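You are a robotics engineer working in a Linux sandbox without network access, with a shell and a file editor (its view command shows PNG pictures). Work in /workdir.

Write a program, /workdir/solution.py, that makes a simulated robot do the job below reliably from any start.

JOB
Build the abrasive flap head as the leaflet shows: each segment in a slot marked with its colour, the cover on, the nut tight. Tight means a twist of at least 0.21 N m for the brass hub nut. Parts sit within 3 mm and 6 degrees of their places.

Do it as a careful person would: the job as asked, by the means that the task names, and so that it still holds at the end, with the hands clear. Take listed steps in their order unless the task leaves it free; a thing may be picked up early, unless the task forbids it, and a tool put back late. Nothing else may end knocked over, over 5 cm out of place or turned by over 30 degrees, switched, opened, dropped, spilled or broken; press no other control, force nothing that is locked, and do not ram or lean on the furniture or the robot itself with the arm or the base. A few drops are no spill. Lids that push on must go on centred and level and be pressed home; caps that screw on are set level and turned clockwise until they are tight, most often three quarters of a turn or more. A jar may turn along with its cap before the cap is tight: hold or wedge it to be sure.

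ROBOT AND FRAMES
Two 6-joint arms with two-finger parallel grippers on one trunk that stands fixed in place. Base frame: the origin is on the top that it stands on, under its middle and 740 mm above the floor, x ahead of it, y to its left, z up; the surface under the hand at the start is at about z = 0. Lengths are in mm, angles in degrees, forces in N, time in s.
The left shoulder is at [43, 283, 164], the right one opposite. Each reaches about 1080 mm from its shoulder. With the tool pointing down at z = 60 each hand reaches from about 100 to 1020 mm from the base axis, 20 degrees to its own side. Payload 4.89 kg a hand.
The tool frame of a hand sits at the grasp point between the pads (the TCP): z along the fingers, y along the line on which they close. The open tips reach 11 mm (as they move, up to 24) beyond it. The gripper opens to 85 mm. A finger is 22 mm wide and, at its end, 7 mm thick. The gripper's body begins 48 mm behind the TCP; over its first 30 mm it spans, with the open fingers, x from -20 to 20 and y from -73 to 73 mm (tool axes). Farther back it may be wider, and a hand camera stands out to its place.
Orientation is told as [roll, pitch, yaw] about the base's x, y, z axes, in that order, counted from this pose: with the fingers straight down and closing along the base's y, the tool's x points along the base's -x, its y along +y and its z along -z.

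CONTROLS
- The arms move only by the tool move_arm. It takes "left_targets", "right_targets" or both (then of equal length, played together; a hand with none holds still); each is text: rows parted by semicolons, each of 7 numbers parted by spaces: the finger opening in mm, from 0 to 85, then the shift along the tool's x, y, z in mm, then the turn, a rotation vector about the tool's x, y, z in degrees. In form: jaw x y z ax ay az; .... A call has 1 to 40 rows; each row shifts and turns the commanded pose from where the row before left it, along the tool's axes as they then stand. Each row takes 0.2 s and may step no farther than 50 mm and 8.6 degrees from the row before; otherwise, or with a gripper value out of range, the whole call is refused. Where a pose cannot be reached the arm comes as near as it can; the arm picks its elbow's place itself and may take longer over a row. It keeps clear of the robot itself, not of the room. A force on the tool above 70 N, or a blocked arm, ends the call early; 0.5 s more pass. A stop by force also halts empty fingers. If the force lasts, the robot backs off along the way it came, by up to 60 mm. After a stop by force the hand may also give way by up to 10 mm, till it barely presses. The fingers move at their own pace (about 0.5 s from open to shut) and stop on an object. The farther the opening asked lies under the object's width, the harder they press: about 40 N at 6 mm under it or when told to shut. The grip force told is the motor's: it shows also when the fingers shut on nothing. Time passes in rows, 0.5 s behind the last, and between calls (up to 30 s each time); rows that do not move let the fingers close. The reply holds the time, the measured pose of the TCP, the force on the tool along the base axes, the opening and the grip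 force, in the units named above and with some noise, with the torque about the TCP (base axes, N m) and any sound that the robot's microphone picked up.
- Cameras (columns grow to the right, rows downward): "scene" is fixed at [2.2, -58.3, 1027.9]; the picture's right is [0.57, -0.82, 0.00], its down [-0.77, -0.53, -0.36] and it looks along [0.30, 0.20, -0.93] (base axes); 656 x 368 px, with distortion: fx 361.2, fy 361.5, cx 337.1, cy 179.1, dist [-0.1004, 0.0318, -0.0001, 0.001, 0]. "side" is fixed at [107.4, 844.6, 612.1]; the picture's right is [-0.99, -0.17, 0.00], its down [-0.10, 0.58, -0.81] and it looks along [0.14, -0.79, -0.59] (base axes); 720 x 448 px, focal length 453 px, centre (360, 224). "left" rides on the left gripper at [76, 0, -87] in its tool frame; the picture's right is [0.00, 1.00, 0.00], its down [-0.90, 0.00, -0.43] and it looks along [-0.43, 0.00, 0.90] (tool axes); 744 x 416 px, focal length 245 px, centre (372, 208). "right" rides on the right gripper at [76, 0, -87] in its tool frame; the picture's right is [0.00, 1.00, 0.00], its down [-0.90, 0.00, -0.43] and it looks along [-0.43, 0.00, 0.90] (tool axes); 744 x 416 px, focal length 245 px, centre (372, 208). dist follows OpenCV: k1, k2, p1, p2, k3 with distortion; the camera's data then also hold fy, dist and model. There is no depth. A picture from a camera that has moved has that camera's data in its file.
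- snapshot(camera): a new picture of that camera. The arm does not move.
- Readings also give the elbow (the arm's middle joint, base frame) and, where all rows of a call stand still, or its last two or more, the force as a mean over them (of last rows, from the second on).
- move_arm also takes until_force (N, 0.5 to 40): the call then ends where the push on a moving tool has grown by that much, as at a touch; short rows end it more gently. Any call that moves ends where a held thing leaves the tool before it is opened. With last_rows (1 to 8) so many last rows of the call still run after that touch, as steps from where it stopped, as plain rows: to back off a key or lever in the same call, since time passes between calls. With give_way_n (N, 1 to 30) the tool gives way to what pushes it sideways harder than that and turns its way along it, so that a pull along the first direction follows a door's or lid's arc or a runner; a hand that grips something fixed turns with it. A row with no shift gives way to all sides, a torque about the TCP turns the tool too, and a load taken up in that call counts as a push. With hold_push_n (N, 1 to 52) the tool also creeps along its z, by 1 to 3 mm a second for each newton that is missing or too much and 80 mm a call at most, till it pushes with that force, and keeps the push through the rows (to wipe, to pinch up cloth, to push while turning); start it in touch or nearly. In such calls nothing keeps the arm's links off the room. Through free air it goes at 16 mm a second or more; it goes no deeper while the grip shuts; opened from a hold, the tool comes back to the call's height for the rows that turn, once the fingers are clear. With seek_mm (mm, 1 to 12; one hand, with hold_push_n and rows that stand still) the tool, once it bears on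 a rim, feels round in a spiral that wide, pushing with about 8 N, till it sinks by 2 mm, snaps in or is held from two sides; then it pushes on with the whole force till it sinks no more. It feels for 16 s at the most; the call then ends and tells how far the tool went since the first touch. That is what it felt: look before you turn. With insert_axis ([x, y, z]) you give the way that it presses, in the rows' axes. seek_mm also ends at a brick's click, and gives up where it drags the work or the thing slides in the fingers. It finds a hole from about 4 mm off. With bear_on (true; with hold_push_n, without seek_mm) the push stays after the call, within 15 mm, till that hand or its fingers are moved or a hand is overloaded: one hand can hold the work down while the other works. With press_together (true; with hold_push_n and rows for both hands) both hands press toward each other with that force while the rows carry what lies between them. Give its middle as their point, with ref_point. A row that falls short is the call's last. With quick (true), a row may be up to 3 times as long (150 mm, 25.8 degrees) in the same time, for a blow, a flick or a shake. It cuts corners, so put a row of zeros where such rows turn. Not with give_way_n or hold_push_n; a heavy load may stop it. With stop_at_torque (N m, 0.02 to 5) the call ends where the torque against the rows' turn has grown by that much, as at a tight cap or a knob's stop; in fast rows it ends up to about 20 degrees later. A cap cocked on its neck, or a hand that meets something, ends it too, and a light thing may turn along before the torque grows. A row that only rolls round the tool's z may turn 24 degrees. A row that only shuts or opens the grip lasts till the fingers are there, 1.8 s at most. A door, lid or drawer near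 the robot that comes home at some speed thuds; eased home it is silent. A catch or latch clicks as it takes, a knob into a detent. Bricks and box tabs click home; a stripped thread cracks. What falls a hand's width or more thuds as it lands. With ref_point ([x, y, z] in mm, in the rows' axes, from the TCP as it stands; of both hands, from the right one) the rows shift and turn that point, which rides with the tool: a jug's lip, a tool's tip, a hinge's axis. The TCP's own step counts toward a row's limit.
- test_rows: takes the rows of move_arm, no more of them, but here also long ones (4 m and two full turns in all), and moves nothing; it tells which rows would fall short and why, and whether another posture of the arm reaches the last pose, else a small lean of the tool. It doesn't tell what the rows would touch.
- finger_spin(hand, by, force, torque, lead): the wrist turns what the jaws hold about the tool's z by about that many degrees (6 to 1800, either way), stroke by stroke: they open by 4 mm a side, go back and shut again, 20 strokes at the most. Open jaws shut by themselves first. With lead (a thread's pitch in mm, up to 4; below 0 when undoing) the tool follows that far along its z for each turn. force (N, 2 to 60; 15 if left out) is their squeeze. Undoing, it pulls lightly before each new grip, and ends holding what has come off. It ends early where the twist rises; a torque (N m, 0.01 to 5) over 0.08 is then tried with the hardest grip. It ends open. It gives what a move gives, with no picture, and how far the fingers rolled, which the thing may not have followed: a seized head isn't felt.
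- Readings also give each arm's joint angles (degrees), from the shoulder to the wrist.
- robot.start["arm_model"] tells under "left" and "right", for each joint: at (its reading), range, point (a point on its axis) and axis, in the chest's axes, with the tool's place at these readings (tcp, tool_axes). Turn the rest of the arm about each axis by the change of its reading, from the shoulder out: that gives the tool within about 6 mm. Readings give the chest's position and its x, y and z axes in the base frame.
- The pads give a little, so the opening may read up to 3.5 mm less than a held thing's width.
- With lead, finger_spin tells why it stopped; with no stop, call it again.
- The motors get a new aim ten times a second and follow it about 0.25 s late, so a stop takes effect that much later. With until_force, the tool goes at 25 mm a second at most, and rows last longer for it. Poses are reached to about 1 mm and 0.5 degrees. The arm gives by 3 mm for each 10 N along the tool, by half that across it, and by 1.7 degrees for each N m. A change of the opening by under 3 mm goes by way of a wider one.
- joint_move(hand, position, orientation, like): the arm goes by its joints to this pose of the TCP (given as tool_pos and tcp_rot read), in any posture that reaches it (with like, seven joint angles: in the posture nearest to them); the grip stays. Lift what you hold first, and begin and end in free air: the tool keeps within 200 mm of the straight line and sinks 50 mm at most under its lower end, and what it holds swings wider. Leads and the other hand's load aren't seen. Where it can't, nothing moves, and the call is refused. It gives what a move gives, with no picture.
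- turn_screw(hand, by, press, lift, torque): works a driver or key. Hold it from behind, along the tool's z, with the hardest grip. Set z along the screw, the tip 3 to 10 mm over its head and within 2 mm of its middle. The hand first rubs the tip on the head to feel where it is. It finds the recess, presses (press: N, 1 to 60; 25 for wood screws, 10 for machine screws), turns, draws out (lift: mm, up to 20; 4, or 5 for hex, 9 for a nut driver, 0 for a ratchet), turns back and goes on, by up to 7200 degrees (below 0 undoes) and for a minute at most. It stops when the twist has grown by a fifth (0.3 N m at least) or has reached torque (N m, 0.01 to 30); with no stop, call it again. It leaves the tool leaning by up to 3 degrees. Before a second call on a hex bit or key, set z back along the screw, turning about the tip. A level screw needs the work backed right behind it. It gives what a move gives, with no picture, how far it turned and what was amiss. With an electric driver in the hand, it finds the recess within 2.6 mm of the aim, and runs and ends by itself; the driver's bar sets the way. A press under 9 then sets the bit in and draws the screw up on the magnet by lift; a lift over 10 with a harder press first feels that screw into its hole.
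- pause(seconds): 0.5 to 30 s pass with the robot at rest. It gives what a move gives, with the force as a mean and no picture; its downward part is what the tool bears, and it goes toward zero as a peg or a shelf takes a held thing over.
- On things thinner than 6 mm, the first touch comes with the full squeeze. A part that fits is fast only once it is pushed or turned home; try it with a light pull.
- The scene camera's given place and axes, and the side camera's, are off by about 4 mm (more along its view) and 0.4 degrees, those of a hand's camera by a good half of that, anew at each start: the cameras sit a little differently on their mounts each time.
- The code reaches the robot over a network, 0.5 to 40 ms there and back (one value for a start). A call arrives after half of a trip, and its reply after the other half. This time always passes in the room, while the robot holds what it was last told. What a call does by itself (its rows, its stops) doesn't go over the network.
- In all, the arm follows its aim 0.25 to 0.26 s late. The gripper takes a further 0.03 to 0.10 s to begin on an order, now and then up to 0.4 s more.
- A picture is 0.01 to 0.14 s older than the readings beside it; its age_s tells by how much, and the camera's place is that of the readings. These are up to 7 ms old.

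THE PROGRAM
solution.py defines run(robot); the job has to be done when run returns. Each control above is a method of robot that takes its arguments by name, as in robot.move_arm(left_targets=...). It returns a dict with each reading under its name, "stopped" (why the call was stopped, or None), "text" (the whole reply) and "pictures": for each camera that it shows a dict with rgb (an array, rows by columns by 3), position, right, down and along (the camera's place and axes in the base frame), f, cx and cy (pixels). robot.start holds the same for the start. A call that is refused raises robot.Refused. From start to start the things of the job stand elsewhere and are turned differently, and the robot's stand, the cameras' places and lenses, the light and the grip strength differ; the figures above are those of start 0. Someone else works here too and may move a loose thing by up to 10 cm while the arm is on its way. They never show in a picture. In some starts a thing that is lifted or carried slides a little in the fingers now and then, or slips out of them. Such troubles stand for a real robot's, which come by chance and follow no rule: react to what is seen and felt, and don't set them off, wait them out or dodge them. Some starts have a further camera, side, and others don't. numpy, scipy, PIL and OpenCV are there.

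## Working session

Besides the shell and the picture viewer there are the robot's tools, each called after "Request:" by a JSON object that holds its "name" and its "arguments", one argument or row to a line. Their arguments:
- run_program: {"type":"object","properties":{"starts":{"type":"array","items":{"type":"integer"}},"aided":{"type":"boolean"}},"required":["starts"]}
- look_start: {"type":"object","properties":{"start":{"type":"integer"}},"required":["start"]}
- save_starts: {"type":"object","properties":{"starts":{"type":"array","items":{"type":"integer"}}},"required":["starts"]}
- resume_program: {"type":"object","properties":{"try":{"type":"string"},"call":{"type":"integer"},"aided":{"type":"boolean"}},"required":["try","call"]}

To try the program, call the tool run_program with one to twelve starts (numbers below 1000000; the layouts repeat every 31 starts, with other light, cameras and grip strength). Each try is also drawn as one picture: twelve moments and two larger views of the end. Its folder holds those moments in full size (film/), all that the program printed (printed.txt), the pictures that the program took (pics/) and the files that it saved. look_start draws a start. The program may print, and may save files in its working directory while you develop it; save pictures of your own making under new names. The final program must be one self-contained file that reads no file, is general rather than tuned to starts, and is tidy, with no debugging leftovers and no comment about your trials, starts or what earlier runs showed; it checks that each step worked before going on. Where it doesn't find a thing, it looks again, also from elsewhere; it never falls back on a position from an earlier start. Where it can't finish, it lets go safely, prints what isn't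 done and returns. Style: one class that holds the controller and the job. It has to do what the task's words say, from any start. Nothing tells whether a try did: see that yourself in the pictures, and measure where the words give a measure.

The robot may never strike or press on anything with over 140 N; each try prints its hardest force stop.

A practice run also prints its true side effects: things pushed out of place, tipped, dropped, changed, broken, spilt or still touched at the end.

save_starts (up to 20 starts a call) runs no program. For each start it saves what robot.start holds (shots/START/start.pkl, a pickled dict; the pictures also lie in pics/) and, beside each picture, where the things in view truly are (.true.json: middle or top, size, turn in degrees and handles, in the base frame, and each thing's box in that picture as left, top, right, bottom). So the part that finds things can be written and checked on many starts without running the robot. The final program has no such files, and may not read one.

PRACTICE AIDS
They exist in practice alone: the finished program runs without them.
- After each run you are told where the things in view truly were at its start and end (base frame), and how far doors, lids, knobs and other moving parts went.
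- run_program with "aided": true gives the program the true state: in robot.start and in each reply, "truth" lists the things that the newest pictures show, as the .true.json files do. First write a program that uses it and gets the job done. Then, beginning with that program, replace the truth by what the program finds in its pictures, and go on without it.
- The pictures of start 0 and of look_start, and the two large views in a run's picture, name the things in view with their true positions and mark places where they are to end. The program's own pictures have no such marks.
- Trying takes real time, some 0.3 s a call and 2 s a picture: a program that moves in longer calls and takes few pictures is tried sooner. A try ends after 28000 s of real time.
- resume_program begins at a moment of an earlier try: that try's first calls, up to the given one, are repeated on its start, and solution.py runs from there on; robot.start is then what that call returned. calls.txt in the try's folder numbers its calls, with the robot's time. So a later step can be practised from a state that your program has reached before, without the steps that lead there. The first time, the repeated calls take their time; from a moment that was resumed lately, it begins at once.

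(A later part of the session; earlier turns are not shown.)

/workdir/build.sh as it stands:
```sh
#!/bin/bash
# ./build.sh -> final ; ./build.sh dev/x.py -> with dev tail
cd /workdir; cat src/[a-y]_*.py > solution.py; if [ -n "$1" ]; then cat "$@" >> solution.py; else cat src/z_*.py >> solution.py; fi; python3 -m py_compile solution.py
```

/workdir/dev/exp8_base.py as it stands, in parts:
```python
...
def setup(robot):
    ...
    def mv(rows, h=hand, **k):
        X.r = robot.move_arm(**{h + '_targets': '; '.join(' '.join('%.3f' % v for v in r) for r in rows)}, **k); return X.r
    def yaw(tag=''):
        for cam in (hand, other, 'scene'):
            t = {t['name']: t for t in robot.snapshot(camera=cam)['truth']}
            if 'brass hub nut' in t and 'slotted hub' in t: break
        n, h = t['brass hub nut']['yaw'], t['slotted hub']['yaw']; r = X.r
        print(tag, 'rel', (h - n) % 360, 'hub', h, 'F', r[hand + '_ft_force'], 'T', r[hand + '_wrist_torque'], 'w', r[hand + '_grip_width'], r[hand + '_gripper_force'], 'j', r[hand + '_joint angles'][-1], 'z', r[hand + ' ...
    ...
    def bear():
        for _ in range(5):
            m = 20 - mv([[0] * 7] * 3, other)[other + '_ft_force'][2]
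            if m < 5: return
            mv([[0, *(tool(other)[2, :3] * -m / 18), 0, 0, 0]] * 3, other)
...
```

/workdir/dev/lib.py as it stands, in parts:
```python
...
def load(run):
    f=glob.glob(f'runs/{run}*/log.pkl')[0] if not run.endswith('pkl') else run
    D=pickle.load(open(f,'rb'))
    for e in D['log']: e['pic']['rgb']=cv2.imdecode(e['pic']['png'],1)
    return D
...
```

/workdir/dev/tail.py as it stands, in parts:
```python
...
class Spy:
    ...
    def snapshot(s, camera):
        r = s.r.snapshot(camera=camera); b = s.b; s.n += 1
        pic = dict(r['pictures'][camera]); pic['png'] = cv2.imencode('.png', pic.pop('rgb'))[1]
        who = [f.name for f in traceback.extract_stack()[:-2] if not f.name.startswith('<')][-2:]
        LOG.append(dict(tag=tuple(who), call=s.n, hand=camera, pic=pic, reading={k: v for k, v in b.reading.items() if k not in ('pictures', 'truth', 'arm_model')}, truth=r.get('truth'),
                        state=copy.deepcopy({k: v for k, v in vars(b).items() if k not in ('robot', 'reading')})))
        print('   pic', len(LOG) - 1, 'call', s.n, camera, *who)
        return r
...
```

Request:
{"name": "resume_program", "arguments": {
  "try": "030_start51",
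  "call": 574,
  "aided": true
}}

```text
start 51: the program ran to its end; ended at 1090 s after 86 calls; force stops 0; side effects: flap pack8 is still touched; flap nut is still touched; picture: runs/036_start51/film.png
truly, at the start (base frame, mm): slotted hub middle [135.0, -1.0, 40.0], turned 81.0 degrees; coarse abrasive segment middle [414.0, 222.0, 20.0], turned -123.0 degrees; medium abrasive segment middle [231.0, -90.0, 20.0], turned -175.0 degrees; fine abrasive segment middle [371.0, 318.0, 20.0], turned 154.0 degrees; coarse abrasive segment middle [390.0, 72.0, 20.0], turned 85.0 degrees; medium abrasive segment middle [250.0, 426.0, 20.0], turned 34.0 degrees; fine abrasive segment middle [239.0, -338.0, 20.0], turned -38.0 degrees; coarse abrasive segment middle [298.0, 313.0, 20.0], turned 14.0 degrees; medium abrasive segment middle [413.0, -110.0, 20.0], turned 124.0 degrees; fine abrasive segment middle [305.0, -265.0, 20.0], turned -53.0 degrees; hub cover middle [399.0, -208.0, 8.0], turned -175.0 degrees; brass hub nut middle [413.0, 154.0, 9.0], turned 65.0 degrees; flap head leaflet middle [579.0, -41.0, 133.0], turned -94.0 degrees
truly, at the end (base frame, mm): slotted hub middle [169.0, 16.0, 40.0], turned 80.0 degrees; coarse abrasive segment middle [154.0, 57.0, 30.0], turned 111.0 degrees; medium abrasive segment middle [170.0, -29.0, 30.0], turned -89.0 degrees; fine abrasive segment middle [184.0, 57.0, 30.0], turned 70.0 degrees; coarse abrasive segment middle [213.0, 9.0, 30.0], turned -9.0 degrees; medium abrasive segment middle [207.0, 38.0, 30.0], turned 31.0 degrees; fine abrasive segment middle [126.0, 7.0, 30.0], turned -169.0 degrees; coarse abrasive segment middle [141.0, -18.0, 30.0], turned -130.0 degrees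; medium abrasive segment middle [131.0, 37.0, 30.0], turned 150.0 degrees; fine abrasive segment middle [197.0, -17.0, 29.0], turned -49.0 degrees; hub cover middle [169.0, 15.0, 58.0], turned -83.0 degrees; brass hub nut middle [169.0, 16.0, 75.0], turned 104.0 degrees; ribbed block middle [230.0, -220.0, 10.0], turned -90.0 degrees; ribbed block middle [230.0, 260.0, 10.0], turned -90.0 degrees; flap head leaflet middle [579.0, -41.0, 133.0], turned -94.0 degrees
start rel 327.0 hub 81.0 F [0.8, 0.1, 0.5] T [0.07, -0.01, -0.02] w 31.0 20.3 j 38.1 z 91.8 oF 16.2 
undone rel 303.0 hub 81.0 F [-0.8, -0.7, -1.0] T [0.04, 0.0, -0.03] w 31.0 20.5 j 62.0 z 91.8 oF 16.0 
T 0.04 rel 316.0 hub 81.0 F [-0.2, -0.7, 0.8] T [-0.03, 0.01, -0.03] w 30.9 20.7 j 49.6 z 91.9 oF 1.1 stopped in row 20 (left hand): the torqu
T 0.08 rel 322.0 hub 81.0 F [0.0, 0.3, 0.1] T [-0.03, -0.02, -0.08] w 31.9 21.2 j 55.9 z 91.8 oF 2.5 stopped in row 11 (left hand): the torqu
T 0.12 rel 329.0 hub 81.0 F [0.2, -0.4, -0.1] T [-0.02, -0.06, -0.07] w 32.1 20.6 j 55.5 z 91.3 oF -0.1 stopped in row 12 (left hand): the torqu
T 0.15 rel 330.0 hub 81.0 F [-0.1, 0.7, -0.1] T [-0.01, -0.03, -0.08] w 30.8 20.7 j 61.4 z 91.3 oF 2.0 stopped in row 5 (left hand): the torque
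T 0.18 rel 331.0 hub 81.0 F [-0.3, -0.2, 0.0] T [-0.05, -0.02, -0.12] w 30.9 20.6 j 61.8 z 91.3 oF 1.2 stopped in row 5 (left hand): the torque
T 0.21 rel 332.0 hub 81.0 F [-0.4, -0.7, -0.1] T [-0.01, 0.01, -0.09] w 31.0 20.9 j 61.1 z 91.3 oF 2.2 stopped in row 5 (left hand): the torque
T 0.25 rel 335.0 hub 81.0 F [-0.4, 1.2, 0.3] T [0.0, 0.0, -0.14] w 30.7 20.7 j 57.3 z 91.3 oF 2.0 stopped in row 10 (left hand): the torqu
touch rel 335.0 hub 81.0 F [0.0, -0.6, 0.2] T [0.02, -0.03, 0.0] w 20.3 0.0 j 62.1 z 108.3 oF 1.9 stopped in row 5 (left hand): the force 
push 30 rel 336.0 hub 81.0 F [4.6, -6.1, 29.3] T [0.03, 0.09, 0.0] w 21.6 3.5 j 17.4 z 107.5 oF 0.3 
push 50 rel 337.0 hub 81.0 F [-7.7, -10.2, 48.2] T [-0.27, 0.72, 0.24] w 24.2 11.1 j 16.7 z 106.5 oF 1.0
```

```bash
cd /workdir && cat > dev/exp9.py <<'EOF'
def run(robot):
    X = setup(robot); mv, yaw, bear = X.mv, X.yaw, X.bear
    R = lambda j, a=0, z=0: [j, 0, 0, z, 0, 0, a]
    J = lambda: X.r[X.hand + '_joint angles'][-1]
    j0 = J()
    def back(jaw=46):
        mv([R(jaw)] * 2); d = J() - j0 - 24; n = int(abs(d) // 23) + 1; mv([R(jaw, d / n)] * n)
    Tz = lambda n: [mv([R(0)])[X.hand + '_wrist_torque'][2] for _ in range(n)]
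    mv([R(0, -3)] * 8); yaw('undone')
    for T in (0.05, 0.1, 0.15, 0.15, 0.18, 0.21, 0.21, 0.24, 0.27, 0.3, 0.33):
        back(); mv([R(0)] * 3); bear()
        base = Tz(6)
        mv([R(0)] * 2 + [R(0, 0.8)] * 38, stop_at_torque=T)
        if T == 0.1: print(X.r['text'])
        yaw('T %.2f base %.3f' % (T, np.mean(base)))
    print(Tz(12))
EOF
./build.sh dev/exp8_base.py dev/exp9.py
```

```text
(no output)
```

Request:
{"name": "resume_program", "arguments": {
  "try": "030_start51",
  "call": 574,
  "aided": true
}}

```text
start 51: the program ran to its end; ended at 1168 s after 186 calls; force stops 0; side effects: flap pack8 is still touched; flap nut is still touched; picture: runs/037_start51/film.png
truly, at the start (base frame, mm): slotted hub middle [135.0, -1.0, 40.0], turned 81.0 degrees; coarse abrasive segment middle [414.0, 222.0, 20.0], turned -123.0 degrees; medium abrasive segment middle [231.0, -90.0, 20.0], turned -175.0 degrees; fine abrasive segment middle [371.0, 318.0, 20.0], turned 154.0 degrees; coarse abrasive segment middle [390.0, 72.0, 20.0], turned 85.0 degrees; medium abrasive segment middle [250.0, 426.0, 20.0], turned 34.0 degrees; fine abrasive segment middle [239.0, -338.0, 20.0], turned -38.0 degrees; coarse abrasive segment middle [298.0, 313.0, 20.0], turned 14.0 degrees; medium abrasive segment middle [413.0, -110.0, 20.0], turned 124.0 degrees; fine abrasive segment middle [305.0, -265.0, 20.0], turned -53.0 degrees; hub cover middle [399.0, -208.0, 8.0], turned -175.0 degrees; brass hub nut middle [413.0, 154.0, 9.0], turned 65.0 degrees; flap head leaflet middle [579.0, -41.0, 133.0], turned -94.0 degrees
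truly, at the end (base frame, mm): slotted hub middle [170.0, 16.0, 40.0], turned 83.0 degrees; coarse abrasive segment middle [153.0, 57.0, 30.0], turned 113.0 degrees; medium abrasive segment middle [172.0, -28.0, 30.0], turned -87.0 degrees; fine abrasive segment middle [184.0, 59.0, 30.0], turned 73.0 degrees; coarse abrasive segment middle [214.0, 11.0, 30.0], turned -7.0 degrees; medium abrasive segment middle [207.0, 40.0, 30.0], turned 33.0 degrees; fine abrasive segment middle [127.0, 6.0, 30.0], turned -167.0 degrees; coarse abrasive segment middle [143.0, -18.0, 30.0], turned -127.0 degrees; medium abrasive segment middle [131.0, 36.0, 30.0], turned 153.0 degrees; fine abrasive segment middle [199.0, -15.0, 29.0], turned -47.0 degrees; hub cover middle [170.0, 16.0, 58.0], turned -81.0 degrees; brass hub nut middle [170.0, 16.0, 75.0], turned 105.0 degrees; ribbed block middle [230.0, -220.0, 10.0], turned -90.0 degrees; ribbed block middle [230.0, 260.0, 10.0], turned -90.0 degrees; flap head leaflet middle [579.0, -41.0, 133.0], turned -94.0 degrees
t hand): the torqu
t: 1013.9
left_tool_pos: [168.7, 14.4, 91.4]
left_tcp_rot: [0.1, -0.7, -3.9]
left_ft_force: [0.2, -0.3, -1.3]
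left_wrist_torque: [-0.02, -0.05, -0.08]
left_grip_width: 31.9
left_gripper_force: 20.8
left_joint angles: [56.8, 0.1, 0.0, 130.7, 131.1, 90.6, 52.9]
left_elbow: [55.7, 416.1, 592.5]
right_tool_pos: [210.6, -32.6, 70.5]
right_tcp_rot: [0.3, -59.0, 130.5]
right_ft_force: [-0.4, -0.4, 2.0]
right_wrist_torque: [0.01, 0.03, 0.01]
right_grip_width: 0.0
right_gripper_force: 12.1
right_joint angles: [17.4, 7.5, 0.0, 141.2, 115.1, 38.2, -129.9]
right_elbow: [111.7, -395.6, 588.5]
left joints allow a turn about the tool's z of: [220.0, -120.0]
chest position: [-0.0, 0.1, 163.9]
chest axes: [[1.0, 0.0, 0.0], [0.0, 1.0, 0.0], [0.0, 0.0, 1.0]]
stopped in row 15 (left hand): the torque grew by the amount asked; the commanded pose is now the measured one
T 0.10 base 0.025 rel 326.0 hub 81.0 F [0.2, -0.3, -1.3] T [-0.02, -0.05, -0.08] w 31.9 20.8 j 52.9 z 91.4 oF 2.0 stopped in row 15 (left hand): the torqu
T 0.15 base 0.063 rel 331.0 hub 81.0 F [-0.1, -0.5, 0.0] T [0.0, -0.03, -0.03] w 31.1 20.2 j 56.7 z 91.3 oF 0.6 stopped in row 10 (left hand): the torqu
T 0.15 base -0.005 rel 331.0 hub 81.0 F [0.1, -1.3, 0.1] T [0.0, -0.02, -0.02] w 31.0 20.4 j 62.2 z 91.3 oF 1.3 stopped in row 4 (left hand): the torque
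T 0.18 base 0.068 rel 333.0 hub 81.0 F [0.3, -0.1, -0.8] T [0.02, 0.02, -0.07] w 30.7 20.2 j 60.6 z 91.3 oF 2.5 stopped in row 5 (left hand): the torque
T 0.21 base 0.018 rel 335.0 hub 82.0 F [-0.7, 1.2, 0.9] T [-0.03, -0.02, -0.07] w 30.8 20.2 j 58.6 z 91.2 oF 2.1 stopped in row 8 (left hand): the torque
T 0.21 base -0.015 rel 335.0 hub 82.0 F [-0.9, -0.2, -0.2] T [-0.04, -0.02, -0.04] w 30.9 20.5 j 59.7 z 91.1 oF 1.9 stopped in row 6 (left hand): the torque
T 0.24 base -0.057 rel 335.0 hub 82.0 F [-0.3, -0.8, -0.1] T [0.05, 0.0, 0.02] w 30.6 20.3 j 59.4 z 91.0 oF 0.9 stopped in row 7 (left hand): the torque
T 0.27 base -0.038 rel 335.0 hub 82.0 F [-0.1, 0.5, -0.4] T [0.0, 0.0, -0.15] w 30.8 20.6 j 58.1 z 90.9 oF 1.6 stopped in row 9 (left hand): the torque
T 0.30 base -0.047 rel 338.0 hub 83.0 F [-0.3, -0.3, 1.1] T [0.01, 0.02, -0.11] w 31.0 20.3 j 56.6 z 90.8 oF 1.4 stopped in row 11 (left hand): the torqu
T 0.33 base -0.027 rel 338.0 hub 83.0 F [-0.6, 0.8, 0.5] T [0.01, -0.03, -0.16] w 30.9 20.9 j 55.5 z 90.8 oF 2.0 stopped in row 12 (left hand): the torqu
[-0.09, -0.05, -0.08, -0.05, -0.04, -0.02, -0.04, -0.01, -0.02, -0.02, 0.0, 0.02]
```

```bash
cd /workdir && head -c 600 runs/037_start51/printed.txt; grep -E " stroke " runs/030_start51/printed.txt | tail -8 | cut -c1-220; grep -n "SNUG_TORQUE\|FIRM_TORQUES\|NUT_GRIP_HEIGHT" src/*.py | head
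```

```text
undone rel 303.0 hub 81.0 F [-0.3, -1.5, -1.0] T [0.05, -0.01, -0.04] w 31.0 20.5 j 62.2 z 91.8 oF 15.2 
T 0.05 base -0.002 rel 317.0 hub 81.0 F [0.4, -0.3, -0.2] T [0.02, 0.01, -0.06] w 31.3 20.2 j 48.3 z 91.8 oF 1.7 stopped in row 20 (left hand): the torqu
t: 1013.9
left_tool_pos: [168.7, 14.4, 91.4]
left_tcp_rot: [0.1, -0.7, -3.9]
left_ft_force: [0.2, -0.3, -1.3]
left_wrist_torque: [-0.02, -0.05, -0.08]
left_grip_width: 31.9
left_gripper_force: 20.8
left_joint angles: [56.8, 0.1, 0.0, 130.7, 131.1, 90.6, 52.9]
left_elbow: [55.7, 416.1, 592.5]
right_tool_pos: [210.6, -32.6, 70.5]
right_tcp_r909 stroke {'hold_push_n': 5, 'stop_at_torque': 0.13} 295.90 False [-0.37, -0.17, -1.93] [-0.2, -0.7, 3.9] [-0.02, 0.02, 0.0] 31.50 [-0.1, 0.8, -0.2]
925 stroke {'hold_push_n': 5, 'stop_at_torque': 0.13} 296.10 False [-0.67, -0.47, -2.6] [0.3, -0.4, 3.4] [-0.05, -0.03, 0.02] 31.10 [-1.0, -0.4, 0.1]
934 stroke {'hold_push_n': 5, 'stop_at_torque': 0.13} 70.20 True [0.23, -0.87, -0.77] [-1.1, 2.2, 0.0] [0.16, -0.05, -0.01] 30.90 [0.7, -1.0, -0.2]
982 stroke {'stop_at_torque': 0.38} 17.10 True [0.77, -0.6, -0.7] [0.3, 0.1, 0.9] [0.0, -0.04, -0.13] 31.00 [0.3, 0.0, 1.5]
1001 stroke {'stop_at_torque': 0.38} 59.70 False [0.57, 0.4, -0.9] [3.4, 2.4, -0.2] [0.03, 0.03, 0.18] 31.80 [-2.5, -1.7, 16.5]
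1016 stroke {'stop_at_torque': 0.38} 59.90 False [0.57, 0.6, -0.8] [4.0, 2.7, 0.0] [0.0, 0.07, 0.22] 32.00 [-1.9, -1.1, 16.6]
1026 stroke {'stop_at_torque': 0.32} 20.30 True [0.57, 0.7, -0.8] [0.5, -0.4, 0.1] [-0.03, 0.03, -0.02] 31.10 [0.4, 0.4, 1.5]
1041 stroke {'stop_at_torque': 0.28} 20.40 True [-0.03, 1.4, -1.0] [1.0, 1.9, 0.3] [0.01, -0.05, -0.1] 30.90 [0.1, -0.3, 1.1]
src/b_vision.py:63:NUT_GRIP_HEIGHT = 26.0  # of the TCP above the nut's underside
src/b_vision.py:64:SNUG_TORQUE = 0.13  # N m, at which the nut is felt to bear on the cover
src/b_vision.py:65:FIRM_TORQUES = (0.38, 0.38, 0.38, 0.32, 0.28, 0.28)  # for stroke after stroke; well over the 0.21 N m of the job
src/i_job.py:141:        return self.hub @ shift(z=self.nut_height + NUT_GRIP_HEIGHT) @ TOOL_DOWN @ turn(z=angle)
src/i_job.py:183:                turned, resisted = self.turn_nut(hand, raised(start, -min(gone, way)), stroke, 8, hold_push_n=5, stop_at_torque=SNUG_TORQUE)
src/i_job.py:232:            for torque in FIRM_TORQUES:
```

```bash
cd /workdir && cat > dev/exp9.py <<'EOF'
def run(robot):
    X = setup(robot); mv, yaw, bear = X.mv, X.yaw, X.bear
    R = lambda j, a=0, z=0: [j, 0, 0, z, 0, 0, a]
    J = lambda: X.r[X.hand + '_joint angles'][-1]
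    j0 = J()
    def back(jaw=46):
        mv([R(jaw)] * 2); d = J() - j0 - 24; n = int(abs(d) // 23) + 1; mv([R(jaw, d / n)] * n)
    def rel():
        t = {t['name']: t for t in robot.snapshot(camera=X.hand)['truth']}
        return (t['slotted hub']['yaw'] - t['brass hub nut']['yaw']) % 360
    mv([R(0, -3)] * 6)
    for rep in range(3):
        back(); mv([R(0)] * 3); bear()
        out = []
        for k in range(22):
            T = mv([R(0, 1)] * 2)[X.hand + '_wrist_torque'][2]
            out.append('%d:%.2f' % (rel(), T))
        print(' '.join(out))
        mv([R(46)] * 2); mv([R(0)] * 3); out = []
        for k in range(22):
            T = mv([R(0, -1)] * 2)[X.hand + '_wrist_torque'][2]
            out.append('%d:%.2f' % (rel(), T))
            if rel() < 311 and rel() > 200: break
        print('undo', ' '.join(out))
EOF
./build.sh dev/exp8_base.py dev/exp9.py
```

```text
(no output)
```

Request:
{"name": "resume_program", "arguments": {
  "try": "030_start51",
  "call": 574,
  "aided": true
}}

```text
start 51: the program ran to its end; ended at 1128 s after 316 calls; force stops 0; side effects: flap pack8 is still touched; flap nut is still touched; picture: runs/038_start51/film.png
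truly, at the start (base frame, mm): slotted hub middle [135.0, -1.0, 40.0], turned 81.0 degrees; coarse abrasive segment middle [414.0, 222.0, 20.0], turned -123.0 degrees; medium abrasive segment middle [231.0, -90.0, 20.0], turned -175.0 degrees; fine abrasive segment middle [371.0, 318.0, 20.0], turned 154.0 degrees; coarse abrasive segment middle [390.0, 72.0, 20.0], turned 85.0 degrees; medium abrasive segment middle [250.0, 426.0, 20.0], turned 34.0 degrees; fine abrasive segment middle [239.0, -338.0, 20.0], turned -38.0 degrees; coarse abrasive segment middle [298.0, 313.0, 20.0], turned 14.0 degrees; medium abrasive segment middle [413.0, -110.0, 20.0], turned 124.0 degrees; fine abrasive segment middle [305.0, -265.0, 20.0], turned -53.0 degrees; hub cover middle [399.0, -208.0, 8.0], turned -175.0 degrees; brass hub nut middle [413.0, 154.0, 9.0], turned 65.0 degrees; flap head leaflet middle [579.0, -41.0, 133.0], turned -94.0 degrees
truly, at the end (base frame, mm): slotted hub middle [168.0, 14.0, 40.0], turned 81.0 degrees; coarse abrasive segment middle [153.0, 55.0, 30.0], turned 111.0 degrees; medium abrasive segment middle [169.0, -30.0, 30.0], turned -88.0 degrees; fine abrasive segment middle [183.0, 56.0, 30.0], turned 71.0 degrees; coarse abrasive segment middle [212.0, 8.0, 30.0], turned -9.0 degrees; medium abrasive segment middle [206.0, 37.0, 30.0], turned 31.0 degrees; fine abrasive segment middle [126.0, 5.0, 30.0], turned -169.0 degrees; coarse abrasive segment middle [141.0, -20.0, 30.0], turned -129.0 degrees; medium abrasive segment middle [130.0, 35.0, 30.0], turned 151.0 degrees; fine abrasive segment middle [197.0, -18.0, 29.0], turned -49.0 degrees; hub cover middle [168.0, 14.0, 58.0], turned -83.0 degrees; brass hub nut middle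 [168.0, 14.0, 75.0], turned 131.0 degrees; ribbed block middle [230.0, -220.0, 10.0], turned -90.0 degrees; ribbed block middle [230.0, 260.0, 10.0], turned -90.0 degrees; flap head leaflet middle [579.0, -41.0, 133.0], turned -94.0 degrees
311:0.04 313:0.04 315:0.04 317:0.04 319:0.07 321:0.08 323:0.07 324:0.04 324:0.05 324:0.06 325:0.11 326:0.12 328:0.13 329:0.08 331:0.22 333:0.18 335:0.28 336:0.19 338:0.29 339:0.27 340:0.35 341:0.25
undo 340:-0.16 341:-0.15 340:-0.28 338:-0.23 336:-0.18 334:-0.13 332:-0.18 330:-0.11 328:-0.11 326:-0.13 324:-0.09 322:-0.10 320:-0.05 318:-0.04 316:-0.06 314:-0.01 312:-0.03 310:-0.03
312:0.04 314:0.04 316:0.03 317:0.04 319:0.12 321:0.04 323:0.06 325:0.04 327:0.05 328:0.05 328:0.09 328:0.04 328:0.09 329:0.16 331:0.12 333:0.19 334:0.21 335:0.24 336:0.28 338:0.26 339:0.25 341:0.34
undo 341:-0.10 340:-0.18 338:-0.17 337:-0.25 335:-0.17 333:-0.12 332:-0.10 330:-0.13 328:-0.10 326:-0.10 324:-0.06 322:-0.08 320:-0.03 318:-0.07 316:-0.03 314:-0.04 312:-0.04 310:-0.05
311:0.03 313:0.02 315:-0.01 317:0.05 319:0.08 321:0.09 323:-0.05 324:0.06 324:-0.01 324:0.06 324:0.10 326:0.10 328:0.07 329:0.14 330:0.13 332:0.20 333:0.24 334:0.20 336:0.26 337:0.26 339:0.28 340:0.29
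undo 340:-0.08 340:-0.14 340:-0.29 338:-0.20 336:-0.21 334:-0.11 332:-0.14 329:-0.15 328:-0.11 325:-0.08 323:-0.09 321:-0.06 320:-0.06 317:0.00 315:-0.04 313:-0.05 311:-0.02 310:0.02
```

```bash
cd /workdir && cat > dev/exp9.py <<'EOF'
def run(robot):
    X = setup(robot); mv, yaw, bear = X.mv, X.yaw, X.bear
    R = lambda j, a=0, z=0: [j, 0, 0, z, 0, 0, a]
    J = lambda: X.r[X.hand + '_joint angles'][-1]
    j0 = J(); z0 = X.r[X.hand + '_tool_pos'][2]
    def back(jaw=46):
        mv([R(jaw)] * 2); d = J() - j0 - 24; n = int(abs(d) // 23) + 1; mv([R(jaw, d / n, (X.r[X.hand + '_tool_pos'][2] - z0) / n)] * n)
    def rel():
        t = {t['name']: t for t in robot.snapshot(camera=X.hand)['truth']}
        return (t['slotted hub']['yaw'] - t['brass hub nut']['yaw']) % 360, t['slotted hub']['yaw']
    mv([R(0, 0, -10)] * 4, X.other)
    mv([R(0, -3)] * 4)
    for push in (0, 3, 6, 9, 12, 15):
        back(); mv([R(0)] * 3)
        out = []
        for k in range(24):
            T = mv([R(0, 1)] * 2, **({'hold_push_n': push} if push else {}))[X.hand + '_wrist_torque'][2]
            out.append('%.0f' % (T * 100))
        print(push, ' '.join(out), rel(), X.r[X.hand + '_ft_force'], X.r[X.hand + '_tool_pos'], X.r['t'])
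        mv([R(46)] * 2); mv([R(46, 0, X.r[X.hand + '_tool_pos'][2] - z0)]); mv([R(0)] * 3)
        d = rel()[0] - 318
        if d > 0: mv([R(0, -d / 10)] * 10, hold_push_n=max(push, 5))
EOF
./build.sh dev/exp8_base.py dev/exp9.py
python3 - <<'EOF'
import pickle, glob, numpy as np, sys
sys.path.insert(0,'/workdir')
for d in sorted(glob.glob('/workdir/runs/030_*')):
    L = pickle.load(open(d+'/log.pkl','rb'))['log']
    a = np.array([[e['reading'][h+'_wrist_torque'][2] for h in ('left','right')] for e in L])
    print(d[-8:], len(a), a.mean(0).round(3), a.std(0).round(3))
EOF
```

```text
_start51 113 [ 0.002 -0.001] [0.021 0.02 ]
_start55 159 [-0.002 -0.001] [0.019 0.02 ]
_start58 84 [0.    0.002] [0.023 0.02 ]
_start59 120 [-0.003  0.002] [0.021 0.022]
_start60 92 [ 0.001 -0.001] [0.02 0.02]
_start61 189 [-0.001 -0.001] [0.021 0.021]
_start62 112 [0.003 0.001] [0.021 0.021]
_start73 110 [-0.001  0.   ] [0.019 0.022]
```

Request:
{"name": "resume_program", "arguments": {
  "try": "030_start51",
  "call": 574,
  "aided": true
}}

```text
start 51: the program crashed; ended at 1114 s after 136 calls; force stops 0; side effects: none; picture: runs/039_start51/film.png
truly, at the start (base frame, mm): slotted hub middle [135.0, -1.0, 40.0], turned 81.0 degrees; coarse abrasive segment middle [414.0, 222.0, 20.0], turned -123.0 degrees; medium abrasive segment middle [231.0, -90.0, 20.0], turned -175.0 degrees; fine abrasive segment middle [371.0, 318.0, 20.0], turned 154.0 degrees; coarse abrasive segment middle [390.0, 72.0, 20.0], turned 85.0 degrees; medium abrasive segment middle [250.0, 426.0, 20.0], turned 34.0 degrees; fine abrasive segment middle [239.0, -338.0, 20.0], turned -38.0 degrees; coarse abrasive segment middle [298.0, 313.0, 20.0], turned 14.0 degrees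; medium abrasive segment middle [413.0, -110.0, 20.0], turned 124.0 degrees; fine abrasive segment middle [305.0, -265.0, 20.0], turned -53.0 degrees; hub cover middle [399.0, -208.0, 8.0], turned -175.0 degrees; brass hub nut middle [413.0, 154.0, 9.0], turned 65.0 degrees; flap head leaflet middle [579.0, -41.0, 133.0], turned -94.0 degrees
truly, at the end (base frame, mm): slotted hub middle [167.0, 14.0, 40.0], turned 47.0 degrees; coarse abrasive segment middle [177.0, 56.0, 30.0], turned 77.0 degrees; medium abrasive segment middle [144.0, -23.0, 30.0], turned -122.0 degrees; fine abrasive segment middle [203.0, 40.0, 30.0], turned 37.0 degrees; coarse abrasive segment middle [200.0, -16.0, 30.0], turned -42.0 degrees; medium abrasive segment middle [211.0, 12.0, 30.0], turned -2.0 degrees; fine abrasive segment middle [127.0, 30.0, 30.0], turned 159.0 degrees; coarse abrasive segment middle [126.0, 1.0, 30.0], turned -163.0 degrees; medium abrasive segment middle [147.0, 52.0, 30.0], turned 119.0 degrees; fine abrasive segment middle [173.0, -30.0, 30.0], turned -82.0 degrees; hub cover middle [167.0, 14.0, 58.0], turned -116.0 degrees; brass hub nut middle [167.0, 14.0, 75.0], turned 66.0 degrees; ribbed block middle [230.0, -220.0, 10.0], turned -90.0 degrees; ribbed block middle [230.0, 260.0, 10.0], turned -90.0 degrees; flap head leaflet middle [579.0, -41.0, 133.0], turned -94.0 degrees
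0 2 5 4 9 8 12 15 16 -1 -5 0 3 -1 1 0 -2 -2 -1 2 -3 -1 -1 -4 0 (331.0, 50.0) [-0.2, 0.7, -1.6] [168.5, 13.7, 91.9] 1006.8
3 9 8 9 11 15 18 20 20 19 14 15 13 11 12 7 1 6 14 21 26 28 34 28 22 (339.0, 48.0) [-0.1, 0.4, 3.4] [168.8, 13.8, 88.8] 1040.1
6 16 16 19 19 28 28 34 29 27 23 21 26 18 17 18 13 8 7 6 -3 13 20 31 31 (341.0, 48.0) [0.7, -1.6, 3.6] [168.2, 13.6, 85.0] 1072.3
9 5 9 7 1 0 8 17 25 28 23 20 18 20 13 10 9 6 2 2 5 -2 14 30 28 (343.0, 48.0) [0.0, -2.5, 9.0] [168.8, 13.0, 78.5] 1104.9
Traceback (most recent call last):
  File "solution.py", line 1763, in run
    back(); mv([R(0)] * 3)
    ~~~~^^
  File "solution.py", line 1756, in back
    mv([R(jaw)] * 2); d = J() - j0 - 24; n = int(abs(d) // 23) + 1; mv([R(jaw, d / n, (X.r[X.hand + '_tool_pos'][2] - z0) / n)] * n)
                                                                    ~~^^^^^^^^^^^^^^^^^^^^^^^^^^^^^^^^^^^^^^^^^^^^^^^^^^^^^^^^^^^^^^
  File "solution.py", line 1734, in mv
    X.r = robot.move_arm(**{h + '_targets': '; '.join(' '.join('%.3f' % v for v in r) for r in rows)}, **k); return X.r
          ~~~~~~~~~~~~~~^^^^^^^^^^^^^^^^^^^^^^^^^^^^^^^^^^^^^^^^^^^^^^^^^^^^^^^^^^^^^^^^^^^^^^^^^^^^^^^^^^^
Refused: row 1 steps farther than a row can; nothing moved
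```

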